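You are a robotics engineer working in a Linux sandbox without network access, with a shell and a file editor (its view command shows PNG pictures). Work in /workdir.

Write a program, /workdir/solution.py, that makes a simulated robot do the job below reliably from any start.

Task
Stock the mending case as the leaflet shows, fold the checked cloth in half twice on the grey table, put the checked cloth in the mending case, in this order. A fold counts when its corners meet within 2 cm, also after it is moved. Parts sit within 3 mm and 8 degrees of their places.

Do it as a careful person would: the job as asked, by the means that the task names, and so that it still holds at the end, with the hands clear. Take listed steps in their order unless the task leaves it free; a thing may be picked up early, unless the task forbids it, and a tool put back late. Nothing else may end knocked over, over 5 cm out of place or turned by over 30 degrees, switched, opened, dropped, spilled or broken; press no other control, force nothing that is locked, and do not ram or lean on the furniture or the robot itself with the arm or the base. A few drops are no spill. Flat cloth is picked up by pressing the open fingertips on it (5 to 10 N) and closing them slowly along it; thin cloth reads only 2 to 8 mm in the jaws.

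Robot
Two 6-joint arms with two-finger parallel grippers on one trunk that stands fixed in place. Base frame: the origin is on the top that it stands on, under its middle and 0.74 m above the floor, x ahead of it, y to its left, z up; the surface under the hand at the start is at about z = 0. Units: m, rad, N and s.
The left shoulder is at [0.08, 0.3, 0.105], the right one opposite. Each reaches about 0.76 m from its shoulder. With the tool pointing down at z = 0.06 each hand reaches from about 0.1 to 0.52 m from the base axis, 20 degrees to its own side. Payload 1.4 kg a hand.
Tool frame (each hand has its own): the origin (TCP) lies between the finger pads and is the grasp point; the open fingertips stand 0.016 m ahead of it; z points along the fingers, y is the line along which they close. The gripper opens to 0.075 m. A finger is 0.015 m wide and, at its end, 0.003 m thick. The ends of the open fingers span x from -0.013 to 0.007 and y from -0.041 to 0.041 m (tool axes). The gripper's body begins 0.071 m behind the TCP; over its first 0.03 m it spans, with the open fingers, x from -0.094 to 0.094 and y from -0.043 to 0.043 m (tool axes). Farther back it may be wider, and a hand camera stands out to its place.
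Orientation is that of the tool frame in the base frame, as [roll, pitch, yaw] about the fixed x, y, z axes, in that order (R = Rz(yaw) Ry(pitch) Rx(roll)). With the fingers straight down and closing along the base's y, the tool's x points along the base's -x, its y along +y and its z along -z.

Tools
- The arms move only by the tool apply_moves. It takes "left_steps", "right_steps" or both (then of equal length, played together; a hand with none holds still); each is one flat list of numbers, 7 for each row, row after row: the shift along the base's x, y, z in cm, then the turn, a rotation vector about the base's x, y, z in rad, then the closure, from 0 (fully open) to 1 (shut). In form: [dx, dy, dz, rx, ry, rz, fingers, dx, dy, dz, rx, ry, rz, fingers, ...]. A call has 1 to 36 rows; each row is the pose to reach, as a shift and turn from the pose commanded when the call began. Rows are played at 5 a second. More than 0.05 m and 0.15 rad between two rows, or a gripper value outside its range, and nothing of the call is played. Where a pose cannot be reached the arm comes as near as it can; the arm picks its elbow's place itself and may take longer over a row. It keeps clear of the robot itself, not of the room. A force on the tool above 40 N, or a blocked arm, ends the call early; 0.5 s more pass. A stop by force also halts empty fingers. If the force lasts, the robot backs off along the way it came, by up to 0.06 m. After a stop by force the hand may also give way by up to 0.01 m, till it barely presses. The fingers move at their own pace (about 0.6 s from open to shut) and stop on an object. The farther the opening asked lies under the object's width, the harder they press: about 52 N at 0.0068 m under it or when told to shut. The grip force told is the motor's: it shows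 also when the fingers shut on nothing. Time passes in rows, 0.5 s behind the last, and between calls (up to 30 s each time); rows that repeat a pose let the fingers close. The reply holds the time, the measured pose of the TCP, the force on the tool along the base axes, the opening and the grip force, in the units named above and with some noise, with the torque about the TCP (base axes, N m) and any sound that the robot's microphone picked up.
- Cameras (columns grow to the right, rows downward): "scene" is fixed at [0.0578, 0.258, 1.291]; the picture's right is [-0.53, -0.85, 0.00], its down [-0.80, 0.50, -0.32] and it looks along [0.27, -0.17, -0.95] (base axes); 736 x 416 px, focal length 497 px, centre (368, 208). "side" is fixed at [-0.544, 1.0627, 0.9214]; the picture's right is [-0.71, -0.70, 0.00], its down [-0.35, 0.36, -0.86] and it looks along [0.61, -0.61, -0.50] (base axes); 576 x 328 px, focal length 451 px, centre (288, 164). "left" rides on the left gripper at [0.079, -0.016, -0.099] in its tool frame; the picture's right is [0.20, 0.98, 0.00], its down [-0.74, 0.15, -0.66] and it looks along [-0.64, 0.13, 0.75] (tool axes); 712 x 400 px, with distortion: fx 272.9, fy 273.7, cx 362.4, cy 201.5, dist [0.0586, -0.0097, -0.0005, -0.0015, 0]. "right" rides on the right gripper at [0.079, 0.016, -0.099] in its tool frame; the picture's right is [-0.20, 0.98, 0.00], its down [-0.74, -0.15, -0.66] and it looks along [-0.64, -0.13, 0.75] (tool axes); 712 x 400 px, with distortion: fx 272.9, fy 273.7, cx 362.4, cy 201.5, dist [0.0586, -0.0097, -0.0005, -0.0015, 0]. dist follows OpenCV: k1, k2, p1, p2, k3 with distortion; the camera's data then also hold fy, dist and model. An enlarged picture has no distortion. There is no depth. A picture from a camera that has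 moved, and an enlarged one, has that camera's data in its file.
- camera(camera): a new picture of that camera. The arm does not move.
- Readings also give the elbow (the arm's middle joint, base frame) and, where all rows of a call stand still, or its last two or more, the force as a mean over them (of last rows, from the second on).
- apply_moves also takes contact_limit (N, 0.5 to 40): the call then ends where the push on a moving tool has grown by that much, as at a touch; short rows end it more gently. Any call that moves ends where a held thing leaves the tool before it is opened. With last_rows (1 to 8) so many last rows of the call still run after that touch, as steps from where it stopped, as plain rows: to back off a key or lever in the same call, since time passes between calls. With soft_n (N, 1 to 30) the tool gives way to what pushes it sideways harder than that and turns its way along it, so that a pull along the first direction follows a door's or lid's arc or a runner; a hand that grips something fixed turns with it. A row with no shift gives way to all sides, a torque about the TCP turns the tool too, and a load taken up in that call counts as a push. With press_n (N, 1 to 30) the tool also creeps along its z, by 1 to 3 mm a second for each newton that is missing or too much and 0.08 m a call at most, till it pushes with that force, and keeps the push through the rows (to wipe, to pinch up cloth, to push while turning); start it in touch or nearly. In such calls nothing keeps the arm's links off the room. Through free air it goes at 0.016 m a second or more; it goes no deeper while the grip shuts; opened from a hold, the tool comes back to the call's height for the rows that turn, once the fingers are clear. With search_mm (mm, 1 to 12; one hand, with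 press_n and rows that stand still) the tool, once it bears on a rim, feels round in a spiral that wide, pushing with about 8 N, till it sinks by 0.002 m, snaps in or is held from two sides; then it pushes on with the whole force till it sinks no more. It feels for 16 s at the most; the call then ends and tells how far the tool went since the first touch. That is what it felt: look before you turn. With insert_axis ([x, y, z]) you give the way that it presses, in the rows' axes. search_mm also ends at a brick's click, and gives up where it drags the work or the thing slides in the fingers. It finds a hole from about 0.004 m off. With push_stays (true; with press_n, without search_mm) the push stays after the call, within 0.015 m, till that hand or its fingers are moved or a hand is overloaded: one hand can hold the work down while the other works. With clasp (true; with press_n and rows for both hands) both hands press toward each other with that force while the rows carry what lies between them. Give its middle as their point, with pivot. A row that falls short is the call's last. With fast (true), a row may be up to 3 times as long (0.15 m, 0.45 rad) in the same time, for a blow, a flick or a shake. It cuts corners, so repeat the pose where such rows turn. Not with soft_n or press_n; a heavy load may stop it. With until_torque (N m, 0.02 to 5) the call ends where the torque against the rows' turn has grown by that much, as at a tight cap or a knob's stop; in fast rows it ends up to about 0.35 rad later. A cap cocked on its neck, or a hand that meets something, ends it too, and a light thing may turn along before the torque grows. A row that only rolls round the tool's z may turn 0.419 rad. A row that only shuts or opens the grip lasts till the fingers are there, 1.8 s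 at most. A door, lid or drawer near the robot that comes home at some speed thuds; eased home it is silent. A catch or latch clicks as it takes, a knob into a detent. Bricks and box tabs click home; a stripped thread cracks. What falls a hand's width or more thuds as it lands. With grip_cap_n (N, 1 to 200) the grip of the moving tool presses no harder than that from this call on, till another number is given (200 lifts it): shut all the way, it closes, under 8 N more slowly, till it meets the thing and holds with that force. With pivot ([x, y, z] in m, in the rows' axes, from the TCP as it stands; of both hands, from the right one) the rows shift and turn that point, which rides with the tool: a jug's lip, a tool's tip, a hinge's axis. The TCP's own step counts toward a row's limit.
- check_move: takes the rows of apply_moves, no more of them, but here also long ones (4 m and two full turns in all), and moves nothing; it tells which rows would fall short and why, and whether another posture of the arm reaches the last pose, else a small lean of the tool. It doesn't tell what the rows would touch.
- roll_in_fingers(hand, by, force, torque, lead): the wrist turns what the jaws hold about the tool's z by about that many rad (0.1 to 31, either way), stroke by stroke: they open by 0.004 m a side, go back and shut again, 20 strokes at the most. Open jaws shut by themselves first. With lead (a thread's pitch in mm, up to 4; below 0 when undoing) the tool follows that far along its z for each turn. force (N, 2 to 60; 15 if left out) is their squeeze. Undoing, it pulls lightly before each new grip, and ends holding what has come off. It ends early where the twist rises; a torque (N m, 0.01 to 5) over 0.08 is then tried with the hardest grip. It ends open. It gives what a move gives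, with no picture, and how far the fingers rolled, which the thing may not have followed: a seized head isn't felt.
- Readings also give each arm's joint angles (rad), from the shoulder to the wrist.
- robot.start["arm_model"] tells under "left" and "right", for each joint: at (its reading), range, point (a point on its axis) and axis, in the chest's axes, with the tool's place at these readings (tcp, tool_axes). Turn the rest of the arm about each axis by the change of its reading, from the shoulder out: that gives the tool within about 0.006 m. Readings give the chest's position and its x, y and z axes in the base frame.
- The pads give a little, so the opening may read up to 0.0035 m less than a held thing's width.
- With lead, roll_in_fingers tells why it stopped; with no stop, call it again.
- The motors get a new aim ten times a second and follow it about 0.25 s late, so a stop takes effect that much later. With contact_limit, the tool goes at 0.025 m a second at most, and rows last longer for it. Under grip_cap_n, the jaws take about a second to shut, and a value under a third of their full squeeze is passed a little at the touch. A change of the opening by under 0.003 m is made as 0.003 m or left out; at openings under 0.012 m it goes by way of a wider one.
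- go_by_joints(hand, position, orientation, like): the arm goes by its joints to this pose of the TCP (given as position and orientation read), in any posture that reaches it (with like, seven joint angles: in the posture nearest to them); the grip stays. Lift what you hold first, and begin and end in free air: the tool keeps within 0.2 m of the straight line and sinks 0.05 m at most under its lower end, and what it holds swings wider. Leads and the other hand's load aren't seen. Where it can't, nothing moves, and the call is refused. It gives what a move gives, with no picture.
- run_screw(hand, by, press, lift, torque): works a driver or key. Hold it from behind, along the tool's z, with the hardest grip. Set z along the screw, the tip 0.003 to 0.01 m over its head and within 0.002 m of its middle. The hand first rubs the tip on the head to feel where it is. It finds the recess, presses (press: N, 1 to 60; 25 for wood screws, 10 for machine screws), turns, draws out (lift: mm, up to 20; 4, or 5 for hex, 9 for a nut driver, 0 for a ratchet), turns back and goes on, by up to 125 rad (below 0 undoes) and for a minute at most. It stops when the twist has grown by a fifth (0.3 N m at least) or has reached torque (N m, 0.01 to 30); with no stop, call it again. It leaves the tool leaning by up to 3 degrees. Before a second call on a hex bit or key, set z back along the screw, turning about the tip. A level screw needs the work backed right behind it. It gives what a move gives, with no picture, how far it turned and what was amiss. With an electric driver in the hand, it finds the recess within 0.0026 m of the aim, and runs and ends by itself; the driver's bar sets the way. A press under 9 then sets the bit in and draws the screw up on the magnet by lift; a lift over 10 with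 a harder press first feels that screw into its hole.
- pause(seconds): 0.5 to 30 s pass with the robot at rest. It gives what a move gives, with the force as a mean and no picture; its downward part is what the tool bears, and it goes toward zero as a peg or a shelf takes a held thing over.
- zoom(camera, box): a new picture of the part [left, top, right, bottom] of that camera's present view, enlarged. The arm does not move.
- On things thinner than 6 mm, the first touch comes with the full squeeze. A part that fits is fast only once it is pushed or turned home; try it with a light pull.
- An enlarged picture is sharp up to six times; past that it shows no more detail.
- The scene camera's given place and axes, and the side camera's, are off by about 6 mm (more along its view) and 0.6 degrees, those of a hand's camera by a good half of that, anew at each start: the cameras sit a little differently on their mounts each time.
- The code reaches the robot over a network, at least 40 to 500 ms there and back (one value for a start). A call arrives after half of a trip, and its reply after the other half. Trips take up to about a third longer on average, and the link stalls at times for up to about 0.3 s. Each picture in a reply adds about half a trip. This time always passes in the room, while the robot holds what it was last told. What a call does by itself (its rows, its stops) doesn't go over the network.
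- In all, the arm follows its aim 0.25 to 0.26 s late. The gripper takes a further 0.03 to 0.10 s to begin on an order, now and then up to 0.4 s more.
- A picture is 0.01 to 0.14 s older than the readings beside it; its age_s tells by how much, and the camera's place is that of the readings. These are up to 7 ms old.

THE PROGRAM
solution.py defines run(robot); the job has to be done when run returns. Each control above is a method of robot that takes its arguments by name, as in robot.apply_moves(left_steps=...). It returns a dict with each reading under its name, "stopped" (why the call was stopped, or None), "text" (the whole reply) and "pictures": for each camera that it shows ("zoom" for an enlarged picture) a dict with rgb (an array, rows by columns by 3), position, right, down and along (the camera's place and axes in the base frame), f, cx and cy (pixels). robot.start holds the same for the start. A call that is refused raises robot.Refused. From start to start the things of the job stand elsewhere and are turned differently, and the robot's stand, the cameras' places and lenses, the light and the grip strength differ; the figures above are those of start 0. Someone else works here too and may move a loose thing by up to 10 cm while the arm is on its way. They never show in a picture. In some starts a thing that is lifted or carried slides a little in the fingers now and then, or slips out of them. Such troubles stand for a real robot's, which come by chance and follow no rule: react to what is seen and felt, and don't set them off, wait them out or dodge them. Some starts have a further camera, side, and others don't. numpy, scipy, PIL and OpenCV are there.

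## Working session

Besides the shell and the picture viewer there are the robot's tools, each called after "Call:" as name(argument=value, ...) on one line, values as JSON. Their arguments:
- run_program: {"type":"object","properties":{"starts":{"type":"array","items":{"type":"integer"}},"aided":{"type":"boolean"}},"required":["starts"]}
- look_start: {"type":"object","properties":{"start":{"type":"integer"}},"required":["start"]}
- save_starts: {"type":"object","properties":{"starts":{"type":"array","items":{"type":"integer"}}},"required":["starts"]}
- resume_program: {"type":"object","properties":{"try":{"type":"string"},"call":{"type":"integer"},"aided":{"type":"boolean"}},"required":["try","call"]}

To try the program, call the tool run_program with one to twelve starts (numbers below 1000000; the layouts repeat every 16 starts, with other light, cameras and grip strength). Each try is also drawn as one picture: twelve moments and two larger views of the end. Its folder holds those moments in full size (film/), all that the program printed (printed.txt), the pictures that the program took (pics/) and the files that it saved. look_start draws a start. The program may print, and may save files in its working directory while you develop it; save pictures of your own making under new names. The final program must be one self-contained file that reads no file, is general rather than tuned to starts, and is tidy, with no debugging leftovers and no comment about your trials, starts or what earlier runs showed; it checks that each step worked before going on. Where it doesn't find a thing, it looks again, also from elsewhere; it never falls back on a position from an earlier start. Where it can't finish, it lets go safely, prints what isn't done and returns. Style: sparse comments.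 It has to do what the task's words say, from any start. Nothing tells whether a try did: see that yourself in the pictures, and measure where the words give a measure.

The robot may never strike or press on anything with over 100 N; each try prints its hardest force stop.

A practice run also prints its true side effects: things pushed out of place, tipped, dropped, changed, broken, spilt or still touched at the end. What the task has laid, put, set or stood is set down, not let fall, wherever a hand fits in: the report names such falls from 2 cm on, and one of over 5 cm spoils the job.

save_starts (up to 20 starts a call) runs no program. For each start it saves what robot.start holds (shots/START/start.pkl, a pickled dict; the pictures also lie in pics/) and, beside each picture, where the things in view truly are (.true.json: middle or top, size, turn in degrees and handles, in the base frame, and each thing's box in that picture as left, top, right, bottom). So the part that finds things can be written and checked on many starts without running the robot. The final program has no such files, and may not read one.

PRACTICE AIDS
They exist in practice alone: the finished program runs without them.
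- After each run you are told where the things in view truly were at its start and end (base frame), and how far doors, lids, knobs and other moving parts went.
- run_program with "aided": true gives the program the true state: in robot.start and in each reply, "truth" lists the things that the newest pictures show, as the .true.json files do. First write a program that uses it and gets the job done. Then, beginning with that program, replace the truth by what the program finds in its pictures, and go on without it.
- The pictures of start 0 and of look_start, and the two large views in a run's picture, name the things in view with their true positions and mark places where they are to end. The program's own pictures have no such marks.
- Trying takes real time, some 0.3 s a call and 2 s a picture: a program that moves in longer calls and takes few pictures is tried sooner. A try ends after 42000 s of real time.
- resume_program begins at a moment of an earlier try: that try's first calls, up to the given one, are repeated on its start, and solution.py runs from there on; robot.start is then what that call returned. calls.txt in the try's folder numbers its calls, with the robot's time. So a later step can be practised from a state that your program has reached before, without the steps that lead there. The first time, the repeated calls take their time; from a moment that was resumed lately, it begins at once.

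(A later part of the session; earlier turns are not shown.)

View /workdir/v/a.png

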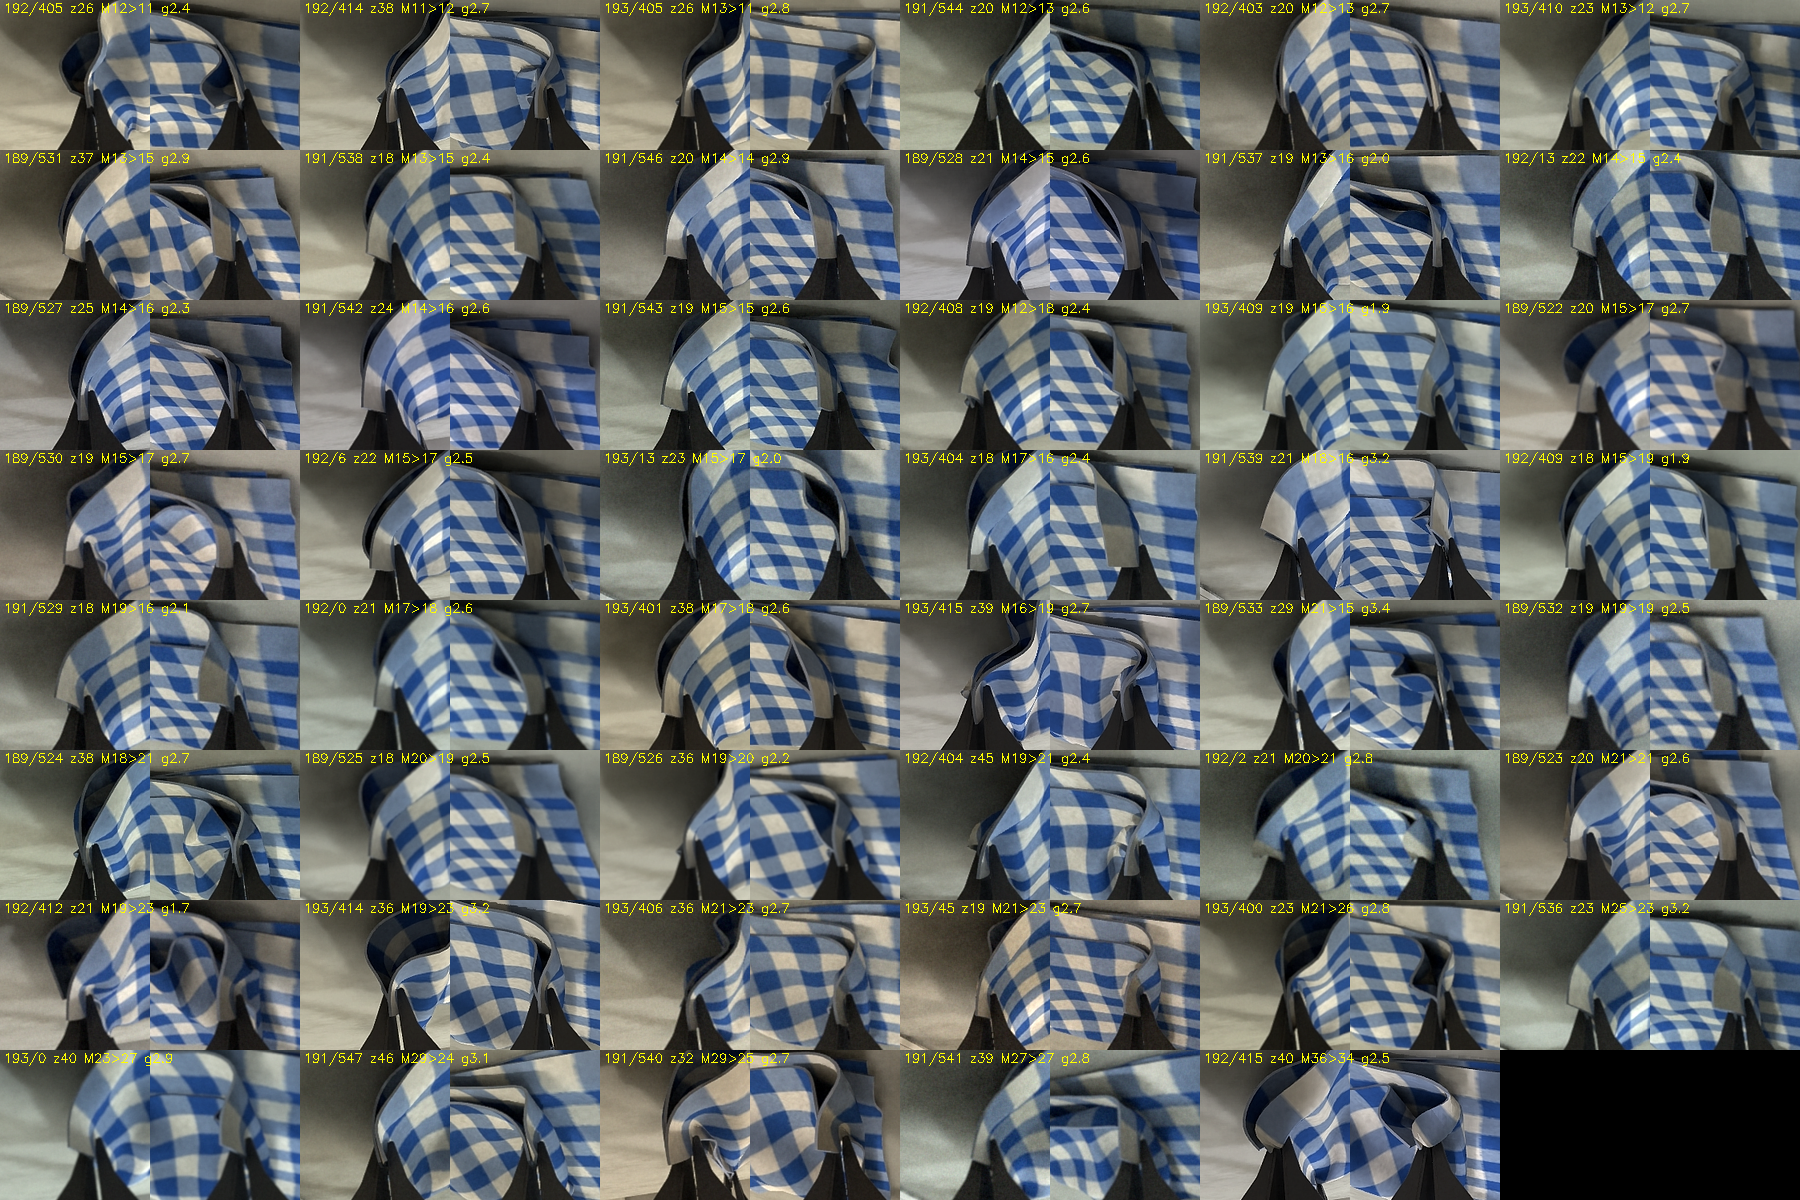

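```bash
cd /workdir && cat > t177.py <<'E'
"""final-build runs: right camera before the pinch and at the peek"""
import sys,glob,cv2,json,numpy as np,re
cells=[]
for d in sorted(glob.glob(f'runs/{sys.argv[1]}_*')):
    fs=sorted(glob.glob(d+'/pics/*_zoom.png'),key=lambda f:int(f.split('/')[-1].split('_')[0]))[-70:]
    J=[json.load(open(f[:-4]+'.json')) for f in fs]
    R=[(f,j) for f,j in zip(fs,J) if j['f']<330 and j['position'][2]<.33 and j['along'][1]>.75]
    N=[int(f.split('/')[-1].split('_')[0]) for f,j in R]
    k=[i for i in range(len(R)-2) if N[i+2]-N[i]==2][0]
    ims=[]
    for f,box in ((R[k-3][0],(40,220,280,460)),(R[k-2][0],(60,240,260,440))):
        im=cv2.imread(f)[box[0]:box[1],box[2]:box[3]]; ims.append(cv2.resize(np.clip(im*(200/np.percentile(im,98)),0,255).astype(np.uint8),(225,225)))
    im=np.hstack(ims); cv2.putText(im,d[5:]+f' {N[k-3]}',(5,14),0,.45,(0,255,255),1); cells.append(im)
    C=[l.split() for l in open(d+'/calls.txt') if l[0].isdigit()]; z=[i for i,c in enumerate(C) if c[3]=='zoom']
    i=z[fs.index(R[k-3][0])-len(fs)]; print(d,np.diff([float(c[1]) for c in C[i-1:i+9]]).round(1))
cv2.imwrite('v/a.png',np.vstack([np.hstack(cells[i:i+4]) for i in range(0,len(cells),4)]))
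E
python3 t177.py 194; for r in 192_start0 192_start415 192_start2 192_start13; do n=$(grep -m1 -A400 'STATE ready2' runs/$r/log.txt | grep -m1 'now pressed' | cut -d' ' -f1); awk -v n=$n '$1>=n-5 && $1<=n+10{printf "%s:%.1f ",substr($4,1,3),$2-p} {p=$2}' runs/$r/calls.txt; echo; done; cat x/c20.py x/full.py
```

```text
runs/194_start600 [0.5 3.3 3.4 1.7 1.1 4.1 3.8 1.7 0.2]
runs/194_start601 [0.5 3.4 3.5 1.8 1.  4.2 3.9 1.8 0.3]
runs/194_start602 [0.4 3.4 3.4 1.7 1.  4.1 4.  1.7 0.2]
runs/194_start603 [0.5 3.5 3.4 1.8 1.  4.2 4.  1.8 0.3]
runs/194_start604 [0.2 3.3 3.2 1.6 0.9 4.1 4.2 1.6 0.1]
runs/194_start605 [0.4 3.5 3.2 1.8 0.9 4.2 3.8 1.8 0.2]
runs/194_start606 [0.5 3.5 3.5 1.8 1.  4.2 4.5 1.8 0.3]
runs/194_start607 [0.3 3.4 3.3 1.7 0.9 4.1 4.1 1.7 0.2]
runs/194_start608 [0.1 3.2 3.2 1.5 1.  4.  4.4 1.5 0.1]
runs/194_start609 [0.3 3.5 3.  1.7 1.  4.1 3.7 1.7 0.2]
runs/194_start610 [0.8 3.8 3.8 2.  1.2 4.5 4.  2.  0.5]
runs/194_start611 [0.3 3.5 3.2 1.7 0.9 2.4 3.1 3.5 1.7]
zoo:0.7 zoo:0.8 app:3.7 app:3.7 app:2.0 cam:0.5 zoo:0.7 zoo:0.8 app:1.5 cam:0.5 app:4.6 cam:0.5 zoo:0.7 zoo:0.8 app:4.9 app:2.0 
zoo:0.7 zoo:0.6 app:3.8 app:3.6 app:2.0 cam:0.4 zoo:0.5 zoo:0.6 app:1.6 cam:0.4 app:4.6 cam:0.4 zoo:0.6 zoo:0.6 app:4.7 app:1.9 
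zoo:0.1 zoo:0.2 app:3.1 app:3.2 app:1.6 cam:0.1 zoo:0.1 zoo:0.2 app:0.8 cam:0.1 app:4.1 cam:0.1 zoo:0.1 zoo:0.1 app:3.7 app:1.6 
zoo:0.3 zoo:0.4 app:3.2 app:3.3 app:1.7 cam:0.2 zoo:0.3 zoo:0.3 app:1.1 cam:0.1 app:4.3 cam:0.2 zoo:0.3 zoo:0.3 app:4.0 app:1.7 

def run(robot):
  try:
    n,rig=ready(robot); T.update(VAR.get(n,{})); dev('VAR',VAR.get(n))
    T.update(now=1,room=1); virtual_parts(rig); f=Folder(rig)
    [setattr(SecondFold,k,v) for k,v in T.items() if k.isupper()]; [setattr(FirstFold,k[2:],v) for k,v in T.items() if k[:2]=='f_']
    f.persist(f.fold_twice)
    if 'fake' in T:
        room=rig.room; motion=f.tray@planar(np.array(T['fake']))@inverse(f.tray)
        for p in room.parts: p.foot=apply(motion,p.foot)
        dev('FAKE',place(room.case)); room.case=motion@room.case
        old=Folder.watch_case; count=[0]
        def watch(s):
            count[0]+=1
            if count[0]>=T['when']: old(s)
        Folder.watch_case=watch
    T.get("stow") and f.persist(f.stow); dev('END',place(rig.room.case))
  except Exception as e: dev('CRASH',repr(e),[(x.name,x.lineno) for x in traceback.extract_tb(e.__traceback__)])
T.update(now=1)
```

View /workdir/v/a.png

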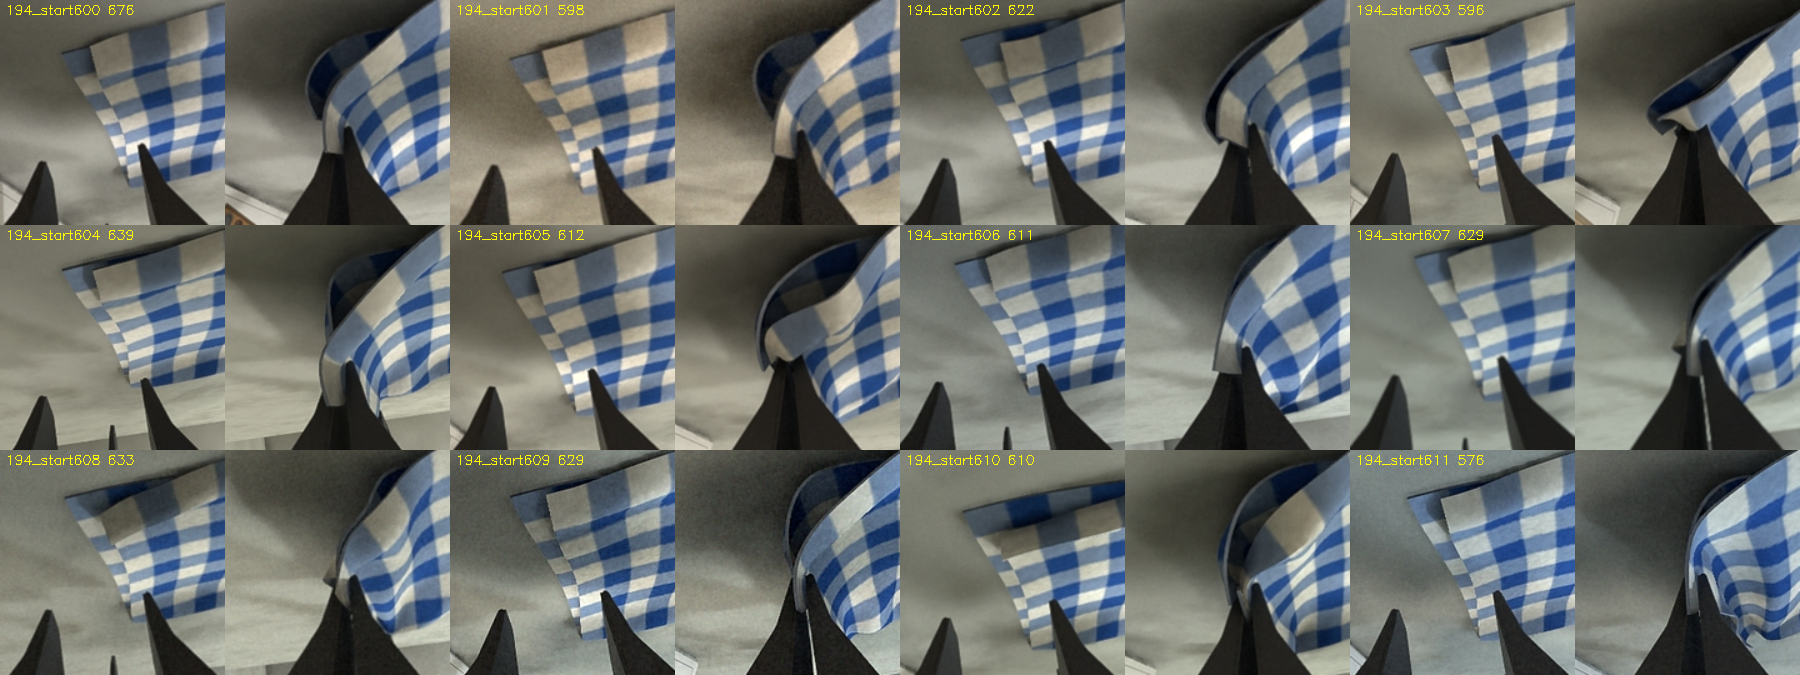

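```bash
cd /workdir && ./lg 191_start541 'held|GAP|now (aimed|down|wide|open|flat|shut|pressed)|STATE|corner' | sed -n '/ready1/,/ready2/p' | cut -c1-170; cat > t178.py <<'E'
from devlib import *
import re,os
rows=[]
for name in sorted(os.listdir('runs')):
    if not re.match(sys.argv[1],name) or not os.path.exists(f'runs/{name}/log.txt'): continue
    T_=open(f'runs/{name}/log.txt').read()
    if 'STATE fold2' not in T_ or 'STATE ready1' not in T_: continue
    t1=T_[T_.index('STATE ready1'):T_.index('STATE fold1')]; t2=T_[T_.index('STATE ready2'):]
    def P(t,tag,k=0):
        L=re.findall(rf'now {tag} (.*)',t)
        return np.array([[float(x) for x in w.split(',')] for w in L[k].replace('|','').split()]) if L else None
    p=P(t2,'pressed'); h=re.findall(r'held l3:(\S+) r2:(\S+) gaps (\S+) (\S+)',t1)
    if p is None or not h: continue
    pre=re.findall(r'cloth sheet .*\| 03:(\S+) z(\S+) 12:(\S+) z(\S+) \| max',T_[:T_.index('STATE ready2')])
    if not pre: continue
    pre=[np.array(x.split(','),float) for x in pre[-1]]
    b=unit(flat(p[0]+p[3]-p[1]-p[2]))[:2]; a=np.array([-b[1],b[0]])
    post=re.findall(r'cloth sheet .*\| (.*) \| max (\d+) (\S+)',T_[:T_.index('STATE fold2')])[-1]; M=int(re.findall(r'max (\d+)',T_)[-1])
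    q=P(t1,'pressed',-1); lay=int(name.split('start')[1])%16
    rows.append((round(pre[0]@a),int(pre[1][1]),round(pre[0]@b),round(pre[2]@a),int(pre[3][1]),round(float(post[2])*1000),int(post[1]),M,name.replace('_start','/'),'N' if lay in (0,5,6,12,14,15) else 'f',h[-1][0],h[-1][2],(q[3]-q[4])[:2] if q is not None else None))
if __name__=='__main__':
    A=np.array([r[:8] for r in rows]); N=np.array([r[9]=='N' for r in rows])
    for lo,hi in ((-30,-7),(-7,-4),(-4,-2),(-2,0),(0,2),(2,5),(5,30)):
        s=(A[:,0]>=lo)&(A[:,0]<hi); print(lo,hi,s.sum(),'near %.2f'%N[s].mean(),'z3 %.1f'%A[s,1].mean(),'ridge %.2f'%(A[s,5]>=29).mean(),'M2 med',np.median(A[s,6]),'<=19: %.2f'%(A[s,6]<=19).mean())
    for z in range(1,9):
        s=A[:,1]==z
        if s.any(): print('z3',z,s.sum(),'y %.1f'%A[s,0].mean(),'ridge %.2f'%(A[s,5]>=29).mean(),'M2 med',np.median(A[s,6]),'<=19: %.2f'%(A[s,6]<=19).mean())
    print('near',A[N].mean(0).round(1),'far',A[~N].mean(0).round(1))
    if sys.argv[2:]:
        for r in sorted(rows): print(*r)
E
python3 t178.py '17[5-9]|18|19'; for r in 175 180 186 189; do grep -h "SHORT, SKEW" runs/${r}_*/solution.py | head -1; done
```

```text
484 638s STATE ready1
496 656s corner l pinch 3:0,-4,1
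497 656s corner r pinch 2:-1,2,1
501 664s now pressed 138,248,2 145,-86,1 476,-85,1 470,249,1 | 456,231,-0 465,-69,-0
505 669s now shut 156,248,2 164,-85,1 464,-83,1 455,245,1 | 455,232,-0 464,-71,-0
506 671s GAP 2.8 2.6
515 692s corner l aim_at_other_end 0:-0,-3,1
516 692s corner r aim_at_other_end 1:-2,1,1
516 692s held l3:12,-0,14 r2:12,-0,15 gaps 2.8 2.6
517 692s now aimed 436,289,1 443,-44,1 365,-56,61 362,273,62 | 362,261,62 364,-43,62
520 695s corner l aim_at_other_end 0:-0,-4,1
521 695s corner r aim_at_other_end 1:-3,0,1
521 695s held l0:29,30,46 l3:11,-1,14 r1:10,-45,51 r2:12,0,14 gaps 2.8 2.6
522 695s now aimed 436,289,1 443,-45,1 397,-52,37 405,276,35 | 405,265,35 398,-39,37
526 702s now down 441,290,1 441,-44,1 413,-50,9 419,278,8 | 419,267,8 413,-37,9
528 704s now wide 441,290,1 441,-44,1 430,-50,4 432,275,7 | 437,266,10 429,-39,11
530 706s now open 441,290,1 441,-44,1 430,-50,4 432,275,7 | 437,266,35 430,-40,43
535 716s now flat 440,289,1 441,-44,1 438,-49,1 426,275,3 | 428,268,4 421,-42,4
548 733s STATE fold1
572 772s STATE ready2
-30 -7 0 near nan z3 nan ridge nan M2 med nan <=19: nan
-7 -4 11 near 0.36 z3 1.5 ridge 0.27 M2 med 19.0 <=19: 0.64
-4 -2 11 near 0.09 z3 1.3 ridge 0.18 M2 med 16.0 <=19: 1.00
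-2 0 38 near 0.37 z3 2.3 ridge 0.21 M2 med 15.0 <=19: 0.76
0 2 48 near 0.42 z3 3.0 ridge 0.33 M2 med 17.0 <=19: 0.65
2 5 37 near 0.38 z3 3.4 ridge 0.35 M2 med 17.0 <=19: 0.62
5 30 24 near 0.58 z3 4.9 ridge 0.29 M2 med 15.5 <=19: 0.71
z3 1 18 y -4.6 ridge 0.17 M2 med 18.0 <=19: 0.83
z3 2 29 y -1.7 ridge 0.17 M2 med 16.0 <=19: 0.79
z3 3 89 y 1.2 ridge 0.36 M2 med 17.0 <=19: 0.61
z3 4 15 y 4.1 ridge 0.20 M2 med 16.0 <=19: 0.87
z3 5 9 y 4.2 ridge 0.33 M2 med 15.0 <=19: 0.67
z3 6 4 y 8.8 ridge 0.50 M2 med 16.5 <=19: 0.75
z3 7 5 y 8.6 ridge 0.20 M2 med 15.0 <=19: 0.80
near [  1.7   3.3 -13.1   6.4   2.8  27.6  18.   18.2] far [  0.4   2.8 -12.8   1.8   2.8  25.3  17.7  18.7]
    SHORT, SKEW, ALONG = .016, .019, .009
    SHORT, SKEW, ALONG = .016, .019, .009
    SHORT, SKEW, ALONG = .016, .019, .009
    SHORT, SKEW, ALONG = .015, .019, .009/workdir/t178.py:24: RuntimeWarning: Mean of empty slice.
  s=(A[:,0]>=lo)&(A[:,0]<hi); print(lo,hi,s.sum(),'near %.2f'%N[s].mean(),'z3 %.1f'%A[s,1].mean(),'ridge %.2f'%(A[s,5]>=29).mean(),'M2 med',np.median(A[s,6]),'<=19: %.2f'%(A[s,6]<=19).mean())
numpy/_core/_methods.py:144: RuntimeWarning: invalid value encountered in scalar divide
  ret = ret.dtype.type(ret / rcount)
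numpy/_core/fromnumeric.py:3860: RuntimeWarning: Mean of empty slice.
  return _methods._mean(a, axis=axis, dtype=dtype,
```

```bash
cd /workdir && ./lg 192_start415 'held|GAP|now |STATE|corner|NOTE' | sed -n '/ready2/,/fold2/p' | cut -c1-150 | head -32; grep -c "NOTE behind" runs/1[6-9]*/log.txt | grep -v ':[01]$'; cat > t179.py <<'E'
from devlib import *
import re,os
rows=[]
for name in sorted(os.listdir('runs')):
    if not re.match('1[6-9]|2',name) or len(name.split('_')[0])<3 or not os.path.exists(f'runs/{name}/log.txt'): continue
    T_=open(f'runs/{name}/log.txt').read()
    if 'STATE fold2' not in T_ or 'STATE ready2' not in T_: continue
    t=T_[T_.index('STATE ready2'):T_.index('STATE fold2')]
    def P(tag,k=0):
        L=re.findall(rf'now {tag} (.*)',t)
        return np.array([[float(x) for x in w.split(',')] for w in L[k].replace('|','').split()]) if L else None
    d=dict(name=name.replace('_start','/'),run=int(name[:3]),near=int(name.split('start')[1])%16 in (0,5,6,12,14,15),tries=t.count('NOTE behind'))
    for k in ('pressed','loaded','shut','checked','lift','high','low','down','wide','open'): d[k]=P(k)
    d['pull']=P('pull',-1)
    if d['pressed'] is None or len(d['pressed'])<6: continue
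    p=d['pressed']; b=unit(flat(p[0]-p[1])); d['axes']=np.array([-b,np.cross(Z,b),Z])
    def get(s):
        m=re.findall(r'@\S+ 3:(\S+) 2:(\S+) 1:(\S+) \| max (\d+) (\S+)',s)
        if not m: return None,99,0
        return np.array([[0,0,0]]+[[float(x) for x in w.split(',')] for w in m[-1][:3]]),int(m[-1][3]),float(m[-1][4])*1000
    d['C'],d['M2'],d['top']=get(t); d['E'],d['M'],_=get(T_); d['stowed']='STATE slid' in T_
    h=re.findall(r'held .*r0:(\S+) r3:(\S+) gaps (\S+) (\S+)',t)
    d['held']=np.array([x.split(',') for x in h[0][:2]],float) if h else None; d['gaps']=np.array(re.findall(r'GAP (\S+) ([\d.]+)\n',t)[0],float)
    c=re.findall(r'corner r \S+ 0:(\S+) 3:(\S+)',t); d['seen']=np.array([x.split(',') for x in c[0]],float) if c else None
    d['width']=float((re.findall(r'NOTE width (\S+)',t) or ['nan'])[0]); d['splay']=float(re.findall(r'splays \S+ (\S+)',T_)[-1])
    d['roll']=np.array(re.findall(r'roll (\S+) (\S+) landing (\S+)',t),float)
    rows.append(d)
pickle.dump(rows,open('v/folds.pkl','wb')); print(len(rows))
E
python3 t179.py
```

```text
149 280s STATE ready2
160 302s corner l see_corners
161 302s corner r see_corners 0:2,1,1 3:-11,-4,2
161 302s NOTE width 159.0
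165 313s now pressed 433,109,1 110,28,1 103,34,3 420,104,2 | 377,244,2 413,136,0
169 316s now loaded 432,108,1 110,28,1 103,34,3 419,104,2 | 374,243,2 410,135,0
171 321s now shut 414,111,1 116,32,1 110,37,3 415,108,3 | 362,239,3 399,136,1
174 327s GAP 2.5 1.9
176 329s NOTE behind 0.4931
177 329s now checked 434,123,1 116,33,1 110,38,3 408,113,25 | 364,235,39 393,134,33
181 338s now open 428,115,1 116,33,1 110,39,3 416,118,3 | 366,235,16 405,138,47
185 342s corner r see_corners 0:-2,3,1 3:-14,6,3
188 349s now pressed 428,115,1 116,33,1 110,39,3 415,118,3 | 366,235,15 411,137,0
191 351s now loaded 428,115,1 116,33,1 110,39,3 415,118,3 | 366,235,15 407,139,0
193 356s now shut 408,118,14 116,33,1 110,39,3 405,121,12 | 366,235,15 395,135,1
195 362s GAP 2.5 2.5
197 364s NOTE behind 0.0276
198 364s now checked 403,117,38 116,33,1 110,39,3 399,120,39 | 360,235,34 391,136,32
199 367s NOTE aside -22.1 0.2294
200 367s now lift 405,120,98 140,34,1 133,39,3 400,123,98 | 360,235,79 392,139,91
204 372s now high 461,131,169 264,71,1 260,76,3 457,134,167 | 431,254,165 455,151,160
208 378s now low 380,113,81 263,72,1 258,77,3 376,117,80 | 350,235,78 374,132,71
212 378s corner r make 1:7,4,1 2:2,9,3
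212 378s NOTE heading 0.2594
212 378s held r0:14,-5,-1 r3:10,-2,1 gaps 2.5 2.5
217 391s corner r pull_to_end 1:3,5,1 2:-2,9,3
217 391s NOTE heading 0.2794
219 391s NOTE roll -54.5 -3.5 landing -26.4 0.5764
220 391s now pull 310,99,35 263,72,1 258,76,3 306,103,33 | 275,219,26 304,116,24
224 402s corner r pull_to_end 1:4,4,1 2:-0,7,2
224 402s NOTE heading 0.2994
225 402s NOTE roll -41.1 6.6 landing -26.3 0.8141
runs/160_start157/log.txt:2
runs/165_start329/log.txt:2
runs/171_start2/log.txt:3
runs/176_start322/log.txt:2
runs/176_start466/log.txt:2
runs/177_start415/log.txt:20
runs/177_start503/log.txt:2
runs/177_start508/log.txt:10
runs/179_start189/log.txt:20
runs/179_start29/log.txt:20
runs/179_start9/log.txt:20
runs/181_start408/log.txt:3
runs/183_start13/log.txt:2
runs/184_start405/log.txt:9
runs/185_start511/log.txt:2
runs/185_start515/log.txt:2
runs/189_start522/log.txt:2
runs/191_start540/log.txt:2
runs/192_start2/log.txt:2
runs/192_start405/log.txt:2
runs/192_start415/log.txt:2
234
```

```bash
cd /workdir && cat > t180.py <<'E'
import pickle,numpy as np
np.set_printoptions(precision=1,suppress=True,linewidth=200)
R=[r for r in pickle.load(open('v/folds.pkl','rb')) if r['shut'] is not None and r['loaded'] is not None and r['run']!=181]
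for r in R:
    A=r['axes']; p,l,s=r['pressed'],r['loaded'],r['shut']
    r['c0']=A@(s[0]-s[5]); r['c3']=A@(s[3]-s[5])
    r['f']=np.array([*(A@(p[5]-p[0]))[:2],*(A@(p[3]-p[0])),(A@(l[5]-p[5]))[0],*(A@(s[5]-l[5])),(A@(s[1]-l[1]))[0],r['splay']*10,r['near']*10,r['gaps'][1],*(r['seen'][0][:2] if r['seen'] is not None else [np.nan]*2)])
    z0,z3=s[0][2],s[3][2]
    r['cls']='redo' if r['tries']>1 else 'both up' if z0>=14 and z3>=12 else 'c0 low, c3 up' if z0<7 and z3>=12 else 'c0 mid, c3 up' if z3>=12 else 'c0 up, c3 low' if z0>=10 else 'both low'
print('depth inset | c3: on in z | load | shut: on in z | strip | splay near gap | seen')
for c in sorted({r['cls'] for r in R}):
    S=[r for r in R if r['cls']==c]; F=np.array([r['f'] for r in S]); M=np.array([r['M2'] for r in S]); late=np.array([r['run']>=186 for r in S])
    print(f'{c:14}',len(S),'ok %.2f'%(M<=19).mean(),'late',late.sum(),(M[late]<=19).sum(),np.nanmean(F,0)); print(' '*36,np.nanstd(F,0), np.mean([r['c0'] for r in S],0),np.mean([r['c3'] for r in S],0))
print(np.histogram([r['shut'][0][2] for r in R],np.arange(0,32,2))[0],np.histogram([r['shut'][3][2] for r in R],np.arange(0,32,2))[0])
E
python3 t180.py
```

```text
depth inset | c3: on in z | load | shut: on in z | strip | splay near gap | seen
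both low       11 ok 0.27 late 3 2 [12.3 28.4 11.9 -2.   1.2  3.1 15.7  3.4  0.9 -4.9  5.5  1.8  2.6  1.8  0.7]
                                     [1.7 5.4 3.8 4.7 0.8 0.3 1.1 2.  0.7 3.3 0.1 3.9 0.5 1.3 5.3] [ -7.8 -21.    1.5] [-11.5 -23.8   2.7]
both up        99 ok 0.84 late 23 20 [11.7 30.9 12.9  0.6  1.8  2.9 14.5  2.5  0.6 -3.7  5.8  3.5  2.6  1.6 -1.1]
                                     [1.9 2.2 1.3 3.  1.3 0.8 2.2 1.1 0.6 1.7 0.4 4.8 0.4 1.6 2. ] [ -6.5 -17.5  12.9] [ -8.9 -28.8  17. ]
c0 low, c3 up  5 ok 0.40 late 0 0 [13.6 28.3 13.3 -0.5  1.2  3.2 13.6  3.3  1.  -3.4  5.8  6.   2.8  3.2  1.2]
                                     [1.  1.4 2.  1.2 0.7 1.  2.  0.7 0.6 2.2 0.6 4.9 0.5 0.4 1.7] [ -9.6 -24.6   0.6] [-10.6 -28.3  14.8]
c0 mid, c3 up  82 ok 0.77 late 26 18 [12.2 29.8 12.7  0.2  1.8  2.7 13.6  2.4  0.7 -4.3  5.7  3.3  2.6  1.7 -0.8]
                                     [1.4 1.5 1.6 3.3 1.1 0.6 2.2 1.4 0.5 2.3 0.4 4.7 0.4 1.1 1.3] [ -6.  -14.6  10.2] [ -9.  -26.9  18.3]
c0 up, c3 low  10 ok 0.70 late 2 2 [11.7 31.4 12.9 -0.   1.7  2.6 15.8  2.3  0.5 -3.   5.5  2.   2.8  1.9 -1.3]
                                     [1.8 1.5 2.9 3.4 1.  0.5 2.  0.9 0.5 2.4 0.1 4.  0.4 1.1 1. ] [ -8.6 -19.4  11.4] [ -9.9 -25.8   5.4]
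redo           15 ok 0.47 late 5 2 [11.2 32.3 13.  -0.1  1.7  3.  11.3  2.5  0.9 -5.6  5.8  3.3  1.9  1.1 -2.2]
                                     [2.3 2.  1.3 2.2 0.7 0.8 3.7 1.4 0.6 2.2 0.4 4.7 0.7 2.3 2. ] [-10.7 -25.1   2.7] [-13.  -25.1   3.1]
[15  2  3  3  5 12 76 69 32  5  0  0  0  0  0] [ 4  8  3  8  4  6  9 19 30 29 45 27 20 10  0]
```

```bash
cd /workdir && cat >> t180.py <<'E'
G=[r for r in R if r['cls'] in('both up','c0 mid, c3 up','c0 up, c3 low')]
for lo,hi in ((0,23),(23,29),(29,99)):
    S=[r for r in G if lo<=r['top']<hi]; L=[r for r in S if r['run']>=186 and r['run']!=193]
    print('top',lo,hi,len(S),'fold ok %.2f'%np.mean([r['M2']<=19 for r in S]),'late',sorted(r['M'] for r in L))
S=[r for r in R if r['tries']==1 and r['checked'] is not None]
def left(r):
    A=r['axes']; p,l,s,c=r['pressed'],r['loaded'],r['shut'],r['checked']
    return [*(A@(p[4]-p[0])),*(A@(l[4]-p[4]))[:2],*(A@(s[4]-l[4])),*(A@(c[4]-c[5])),*(A@(s[1]-l[1]))[:2],*(A@(c[1]-s[1]))[:2],r['gaps'][0],r['width'],r['near']*10,(A@(p[3]-p[0]))[1],(A@(p[2]-p[1]))[1],p[4][0],p[4][1]]
names='Lon Lin Lz load_on load_in shut_on shut_in shut_z peek_on peek_in peek_z c1_on c1_in c1pk_on c1pk_in gap width near c3y c2y x y'.split()
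F=np.array([left(r) for r in S],float); y=np.array([r['top']>=29 for r in S]); y2=np.array([r['top'] for r in S])
for n,f in zip(names,F.T):
    k=~np.isnan(f); print(f'{n:9} ridge {f[k&y].mean():6.1f} clean {f[k&~y].mean():6.1f} sd {f[k].std():4.1f} r {np.corrcoef(f[k],y[k])[0,1]:5.2f} n {k.sum()}')
E
python3 t180.py | tail -25
```

```text
top 0 23 86 fold ok 0.88 late [13, 13, 14, 14, 15, 15, 15, 15, 16, 16, 16, 17, 17, 18, 18, 19, 19, 19, 20, 21, 23, 30]
top 23 29 59 fold ok 0.83 late [12, 16, 16, 16, 17, 19, 23]
top 29 99 46 fold ok 0.61 late [12, 12, 15, 15, 20, 21, 21, 23, 24, 27]
Lon       ridge   20.2 clean   18.7 sd  3.4 r  0.18 n 207
Lin       ridge  144.6 clean  144.0 sd  3.2 r  0.09 n 207
Lz        ridge    0.6 clean    0.2 sd  1.4 r  0.12 n 207
load_on   ridge    2.8 clean    3.0 sd  0.7 r -0.11 n 207
load_in   ridge   -0.9 clean   -0.8 sd  0.7 r -0.06 n 207
shut_on   ridge   13.5 clean   13.7 sd  2.4 r -0.04 n 207
shut_in   ridge   -1.7 clean   -1.7 sd  1.2 r  0.03 n 207
shut_z    ridge    0.9 clean    0.8 sd  0.6 r  0.10 n 207
peek_on   ridge    5.1 clean    4.5 sd  3.8 r  0.07 n 207
peek_in   ridge  105.6 clean  104.9 sd  3.2 r  0.10 n 207
peek_z    ridge    2.6 clean    2.5 sd  2.4 r  0.01 n 207
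c1_on     ridge   -4.7 clean   -3.7 sd  2.1 r -0.19 n 207
c1_in     ridge    2.7 clean    1.1 sd  2.3 r  0.29 n 207
c1pk_on   ridge   -0.9 clean   -0.0 sd  1.2 r -0.31 n 207
c1pk_in   ridge    0.7 clean   -0.0 sd  1.2 r  0.24 n 207
gap       ridge    2.8 clean    2.8 sd  0.7 r -0.03 n 207
width     ridge  154.9 clean  151.3 sd  4.4 r  0.35 n 207
near      ridge    4.9 clean    2.8 sd  4.7 r  0.18 n 207
c3y       ridge    0.9 clean    0.1 sd  3.2 r  0.11 n 207
c2y       ridge    4.4 clean    3.4 sd  4.3 r  0.10 n 207
x         ridge  416.9 clean  428.0 sd 23.5 r -0.20 n 207
y         ridge  166.0 clean  143.2 sd 55.9 r  0.17 n 207
```

```bash
cd /workdir && cat > t181.py <<'E'
import io,contextlib
with contextlib.redirect_stdout(io.StringIO()): exec(open('t180.py').read())
for r in R:
    C=[l.split() for l in open('runs/'+r['name'].replace('/','_start')+'/calls.txt') if l[0].isdigit()]
    r['lat']=np.mean([float(b[1])-float(a[1]) for a,b in zip(C,C[1:]) if b[3]=='camera'][-30:])
for lo,hi in ((0,.12),(.12,.2),(.2,.35),(.35,2)):
    S=[r for r in R if lo<=r['lat']<hi]
    print(lo,hi,len(S),{c:sum(r['cls']==c for r in S) for c in sorted({r['cls'] for r in R})},'ok %.2f ridge %.2f'%(np.mean([r['M2']<=19 for r in S]),np.mean([r['top']>=29 for r in S])))
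import collections
for c in ('both low','redo','c0 low, c3 up'):
    print(c)
    for r in R:
        if r['cls']==c: print('  ',r['name'],r['M2'],r['f'],r['c0'],r['c3'])
E
python3 t181.py
```

```text
0 0.12 59 {'both low': 2, 'both up': 32, 'c0 low, c3 up': 1, 'c0 mid, c3 up': 16, 'c0 up, c3 low': 4, 'redo': 4} ok 0.75 ridge 0.22
0.12 0.2 54 {'both low': 1, 'both up': 27, 'c0 low, c3 up': 1, 'c0 mid, c3 up': 20, 'c0 up, c3 low': 1, 'redo': 4} ok 0.78 ridge 0.20
0.2 0.35 58 {'both low': 4, 'both up': 22, 'c0 low, c3 up': 0, 'c0 mid, c3 up': 24, 'c0 up, c3 low': 4, 'redo': 4} ok 0.74 ridge 0.28
0.35 2 51 {'both low': 4, 'both up': 18, 'c0 low, c3 up': 3, 'c0 mid, c3 up': 22, 'c0 up, c3 low': 1, 'redo': 3} ok 0.71 ridge 0.27
both low
   160/173 16 [12.1 30.8 12.8  2.8  2.   3.  16.9  2.1  1.  -1.   5.5  0.   2.5  2.  -0. ] [-13.1 -14.9   4. ] [-15. -17.   7.]
   165/328 27 [16.5 29.9 12.2 -3.4  0.   2.9 16.9  2.9  0.  -5.9  5.5  0.   2.9  1.  -2. ] [ -4.8 -23.3   6. ] [ -9.3 -33.5   1. ]
   173/13 21 [10.6 32.5 14.2 -5.4  2.   4.  16.9  1.7  1.  -1.   5.5  0.   3.   1.  -3. ] [  0.4 -32.   -3. ] [-15.7 -30.7  -3. ]
   173/77 31 [ 13.7  12.3   0.3 -13.    0.    3.   16.    1.3   1.   -0.    5.5   0.    3.2   2.   17. ] [-2.8 -8.1 -1. ] [-12.6 -19.3   1. ]
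   175/462 21 [12.  27.5 15.  -0.5  1.   2.9 16.9  2.6  0.  -2.   5.5 10.   3.   3.   1. ] [-17.3 -20.6   5. ] [-13.  -27.5   8. ]
   176/429 28 [11.  31.4 13.9  3.5  2.   3.  15.9  4.5  1.  -6.1  5.5  0.   2.6  2.  -2. ] [ -3.2 -25.1  -3. ] [ -8.3 -22.3  -2. ]
   177/509 35 [13.6 28.7 12.1 -1.4  1.   2.9 15.7  5.8  0.  -6.   5.5  0.   2.7  2.  -1. ] [ -9.1 -18.5   5. ] [ -9.9 -21.5   8. ]
   184/401 24 [12.3 32.7 12.   0.6  2.   3.  14.7  6.8  2.  -8.   5.5  0.   2.   4.  -2. ] [ -7.7 -25.4  -2. ] [  6.  -18.7   1. ]
   186/0 16 [10.5 31.  11.7  2.6  2.   3.1 15.   6.4  2.  -8.5  5.9 10.   1.9  3.   0. ] [ -0.5 -25.7  -2. ] [-16.  -15.8  -2. ]
   186/9 24 [11.9 28.  14.1 -0.9  1.   3.  13.8  3.1  1.  -5.1  5.5  0.   2.   1.  -1. ] [-16.1 -12.3   3. ] [-17.5 -19.4   7. ]
   191/539 18 [ 10.8  27.5  12.3  -6.5   0.    3.   14.    0.6   1.  -10.2   5.5   0.    3.2  -1.    1. ] [-11.9 -25.5   4. ] [-15.5 -35.7   4. ]
redo
   160/157 19 [10.9 31.8 13.   0.9  2.   5.  12.9  1.9  1.  -1.9  5.5  0.   1.8  3.  -2. ] [-12.2 -26.9  -2. ] [-13.6 -21.    1. ]
   165/329 17 [11.1 32.7 12.   0.7  2.   2.9 10.9  2.6  0.  -5.1  5.5  0.   1.7  1.  -2. ] [ -4.3 -29.3  -3. ] [-13.7 -22.8  -2. ]
   171/2 22 [ 8.  34.8 16.1 -0.6  1.   2.  14.9  2.3  1.  -4.1  5.5  0.   2.  -3.  -5. ] [ -7.3 -19.7   6. ] [ -9.9 -25.    1. ]
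   176/322 25 [10.4 30.  15.1 -0.7  2.   2.  14.8  3.3  0.  -3.2  5.5  0.   2.7 -1.  -2. ] [ -7.4 -18.7   7. ] [ -6.3 -19.6   8. ]
   176/466 14 [ 9.3 32.5 12.9  1.7  3.   3.  13.9  2.7  1.  -3.3  5.5  0.   2.8 -1.  -3. ] [ -7.1 -18.4  12. ] [ -9.5 -30.5  14. ]
   177/503 21 [ 7.9 32.6 13.  -0.1  2.   3.  16.8  3.1  1.  -2.1  5.5  0.   2.7  0.  -2. ] [ -6.5 -22.5  10. ] [-10.5 -23.7   1. ]
   177/508 21 [11.4 28.7 13.   0.7  2.   2.7  2.1 -0.7  0.  -7.4  6.7 10.   0.   3.   0. ] [-22.3 -15.   -2. ] [-13.  -23.9   0. ]
   183/13 27 [12.3 31.7 10.9  2.6  2.   3.   8.8  4.5  2.  -6.9  5.5  0.   1.6  2.  -2. ] [-11.3 -31.7  -2. ] [-17.9 -20.   -2. ]
   185/511 18 [11.7 30.9 14.1 -6.7  0.   3.9  9.9  1.5  2.  -8.5  6.3 10.   1.5  1.  -0. ] [ -5.6 -30.4  -2. ] [-16.  -29.9  -2. ]
   185/515 18 [11.9 33.4 11.9  2.4  2.   2.  10.9  3.4  1.  -6.   5.5  0.   1.6  1.  -3. ] [ -6.1 -27.2  -2. ] [-13.2 -23.5   1. ]
   189/522 15 [13.5 31.7 11.4 -2.7  1.   2.9  8.9  1.   1.  -6.4  5.5  0.   1.5  1.  -2. ] [-13.9 -27.8  11. ] [-14.9 -36.9   9. ]
   191/540 29 [16.3 36.5 13.1  0.9  2.   2.2 16.4  4.7  1.  -6.2  6.7 10.   2.9  7.  -7. ] [-25.3 -15.   11. ] [-17.2 -32.6  13. ]
   192/2 20 [ 7.5 35.1 12.   1.2  2.   3.  10.   2.2  1.  -6.1  5.5  0.   1.7 -2.  -4. ] [-13.5 -31.2  -3. ] [-12.7 -23.2  -2. ]
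   192/405 12 [13.6 31.4 12.4  0.1  2.   3.6  8.   1.   1.  -9.5  5.9 10.   1.6  2.  -0. ] [ -8.7 -34.3  -1. ] [-17.4 -12.7   4. ]
   192/415 36 [12.8 31.1 13.8 -1.7  1.   3.2 10.4  3.6  1.  -6.8  6.3 10.   1.9  2.   1. ] [ -8.5 -27.9   0. ] [ -8.7 -31.1   2. ]
c0 low, c3 up
   160/189 24 [12.6 30.6 11.1 -1.5  2.   3.   9.9  2.4  2.  -3.1  5.5  0.   1.9  3.  -1. ] [ -7.7 -28.4  -3. ] [-13.5 -34.6   9. ]
   171/77 19 [12.8 29.1 12.   0.9  2.   2.9 13.7  4.1  1.  -6.4  5.5  0.   2.6  3.   2. ] [ -4.  -25.4   2. ] [ -7.8 -28.7  20. ]
   176/430 14 [13.1 26.6 15.2 -1.3  0.   5.  15.8  2.8  0.  -2.3  7.1 10.   3.2  4.   4. ] [ -6.3 -24.9   3. ] [ -9.8 -29.3  12. ]
   183/0 26 [15.  28.1 12.   0.9  1.   2.1 14.7  4.1  1.   0.   5.5 10.   2.9  3.   0. ] [-12.5 -21.9   0. ] [ -7.3 -24.6  18. ]
   183/406 24 [14.5 27.3 16.  -1.7  1.   3.  13.9  3.3  1.  -5.   5.5 10.   3.4  3.   1. ] [-17.6 -22.3   1. ] [-14.6 -24.3  15. ]
```

```bash
cd /workdir && sed -n '/    def calibrate/,/^class /p' src/5_robot.py | head -75; grep -n "FINGER\b\|def finger_thickness\|^PINCH\|def at_tip\|def tip" -A2 src/1_geometry.py | head -40; sed -n '/^def calibrate_on_case/,/^def /p' src/5_robot.py
```

```text
    def calibrate(self, sightings):
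        """Fit joint offsets, camera mount and root to pairs of joint readings and camera frames."""
        readings, cameras = map(np.array, zip(*sightings))
        doubt = np.r_[[.04] * 6, [.004] * 3, [.006] * 3, .02, .02, .005, .012, .012, 1e-4]

        def model(unknown):
            return unknown[:6], nudged(self.given_mount, unknown[6:12]), nudged(ROOTS[self.side], unknown[12:])

        def misses(shares):
            offsets, mount, root = model(shares * doubt)
            miss = backward(root, cameras @ inverse(mount)) - readings - offsets - sag(readings + offsets)
            miss = np.nan_to_num(miss / PLAY, nan=50)
            return np.r_[(miss / (1 + (norm(miss)[:, None] / 6) ** 2) ** .4).ravel(), shares]
        fit = least_squares(misses, np.zeros(18))
        self.offsets, self.mount, self.root = model(fit.x * doubt)
        dev('calibrated', self.side, fit.x * doubt * 1000, 'rms', np.sqrt((fit.fun[:-18].reshape(-1, 6) ** 2).mean(0)) * PLAY * 1000, level=1 if len(sightings) > 8 else 2)  #D


def strides(way, step, turn):
    """How many such steps or turns lie between each pose and the next."""
    return np.maximum(norm(np.diff(place(way), axis=0)) / step, norm(rotvec(way[1:] @ inverse(way[:-1]))) / turn)


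def paced(way):
    """Rows along closely spaced poses, slow at both ends."""
    gone = np.r_[0, np.cumsum(strides(way, .035, .12) + 1e-9)]
    count = int(gone[-1]) + 4
    speeds = np.minimum(np.minimum(np.arange(count) + 1, count - np.arange(count)), 4)
    marks = np.interp(np.cumsum(speeds) / speeds.sum() * gone[-1], gone, np.arange(len(way)))
    places = np.array([np.interp(marks, np.arange(len(way)), axis) for axis in place(way).T]).T
    turns = Slerp(np.arange(len(way)), Rotation.from_matrix(way[:, :3, :3]))(marks)
    return [*pose(places, turns.as_matrix()), way[-1]]


class Rig:
119:def tip(tools):
120-    return place(tools) + TIP * tools[..., :3, 2]
121-
--
123:def at_tip(points, matrices):
124-    return backed(pose(points, matrices), TIP)
125-
--
179:def finger_thickness(z):
180-    return np.interp(z, [-.055, -.014, TIP], [.028, .007, .003])
181-
--
183:FINGER = np.array([[.007, -.066], [.007, TIP], [-.005, TIP], [-.049, -.027], [-.097, -.049],
184-                   [-.097, -.066]])
185-
--
190:                     for a, b in zip(FINGER[:-1], FINGER[1:])])
191-    inset = np.c_[np.clip(rim[:, 0], -.094, .0055), np.minimum(rim[:, 1], TIP - .0015)]
192-    return np.array([[x, side * (gap / 2 + y), z, .0015] for x, z in inset for side in (1, -1)
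def calibrate_on_case(arm, centre):
    """Calibrate an arm on views of the case, taken from all over the area round centre."""
    case, draw = arm.room.case, arm.rig.random.uniform
    board = apply(case, grid([0, .06], [-.1, 0, .1], [BOARD]))
    sightings, postures = [], []
    arm.other.stand_aside(grid(np.linspace(.1, .55, 8), np.linspace(-.4, .35, 12), [0]))
    arm.set_opening(.015)
    for _ in range(22):
        places = centre + draw([-.15, -.18, .125 if len(sightings) < 3 else .105], [.15, .18, .19], (2500, 3))
        yaws = heading(board.mean(0) + .1 * arm.outward(centre) - places) + draw(-2, 2, 2500)
        tools = pose(places, rot(draw(-.4, .4, (2500, 3)) * [1, 1, 0]) @ hand_down(yaws, draw(-.3, .7, 2500)))
        tools = tools[arm.sees(tools, board).all(1)]
        tools = tools[arm.clearance(tools) > .035]
        arm.go_to_any(varied(arm, tools, postures) if postures else tools[np.argsort(arm.effort(tools))])
        postures.append(arm.joints)
        view = arm.look(apply(case, rectangle(-.05, .3, .14, 0)) if len(sightings) > 2 else None)
        camera = fit_case(view, spot_case(view, case) if len(sightings) < 5 else case, .008)
        if camera is not None:
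            sightings.append((arm.read_joints(), case @ camera))
            arm.calibrate(sightings)
        if len(sightings) == 11:
            break
    if len(sightings) < 5:
        raise Trouble(f'the {arm.side} hand does not see the case well enough')


def seek_case(view, case, blockers=()):
```

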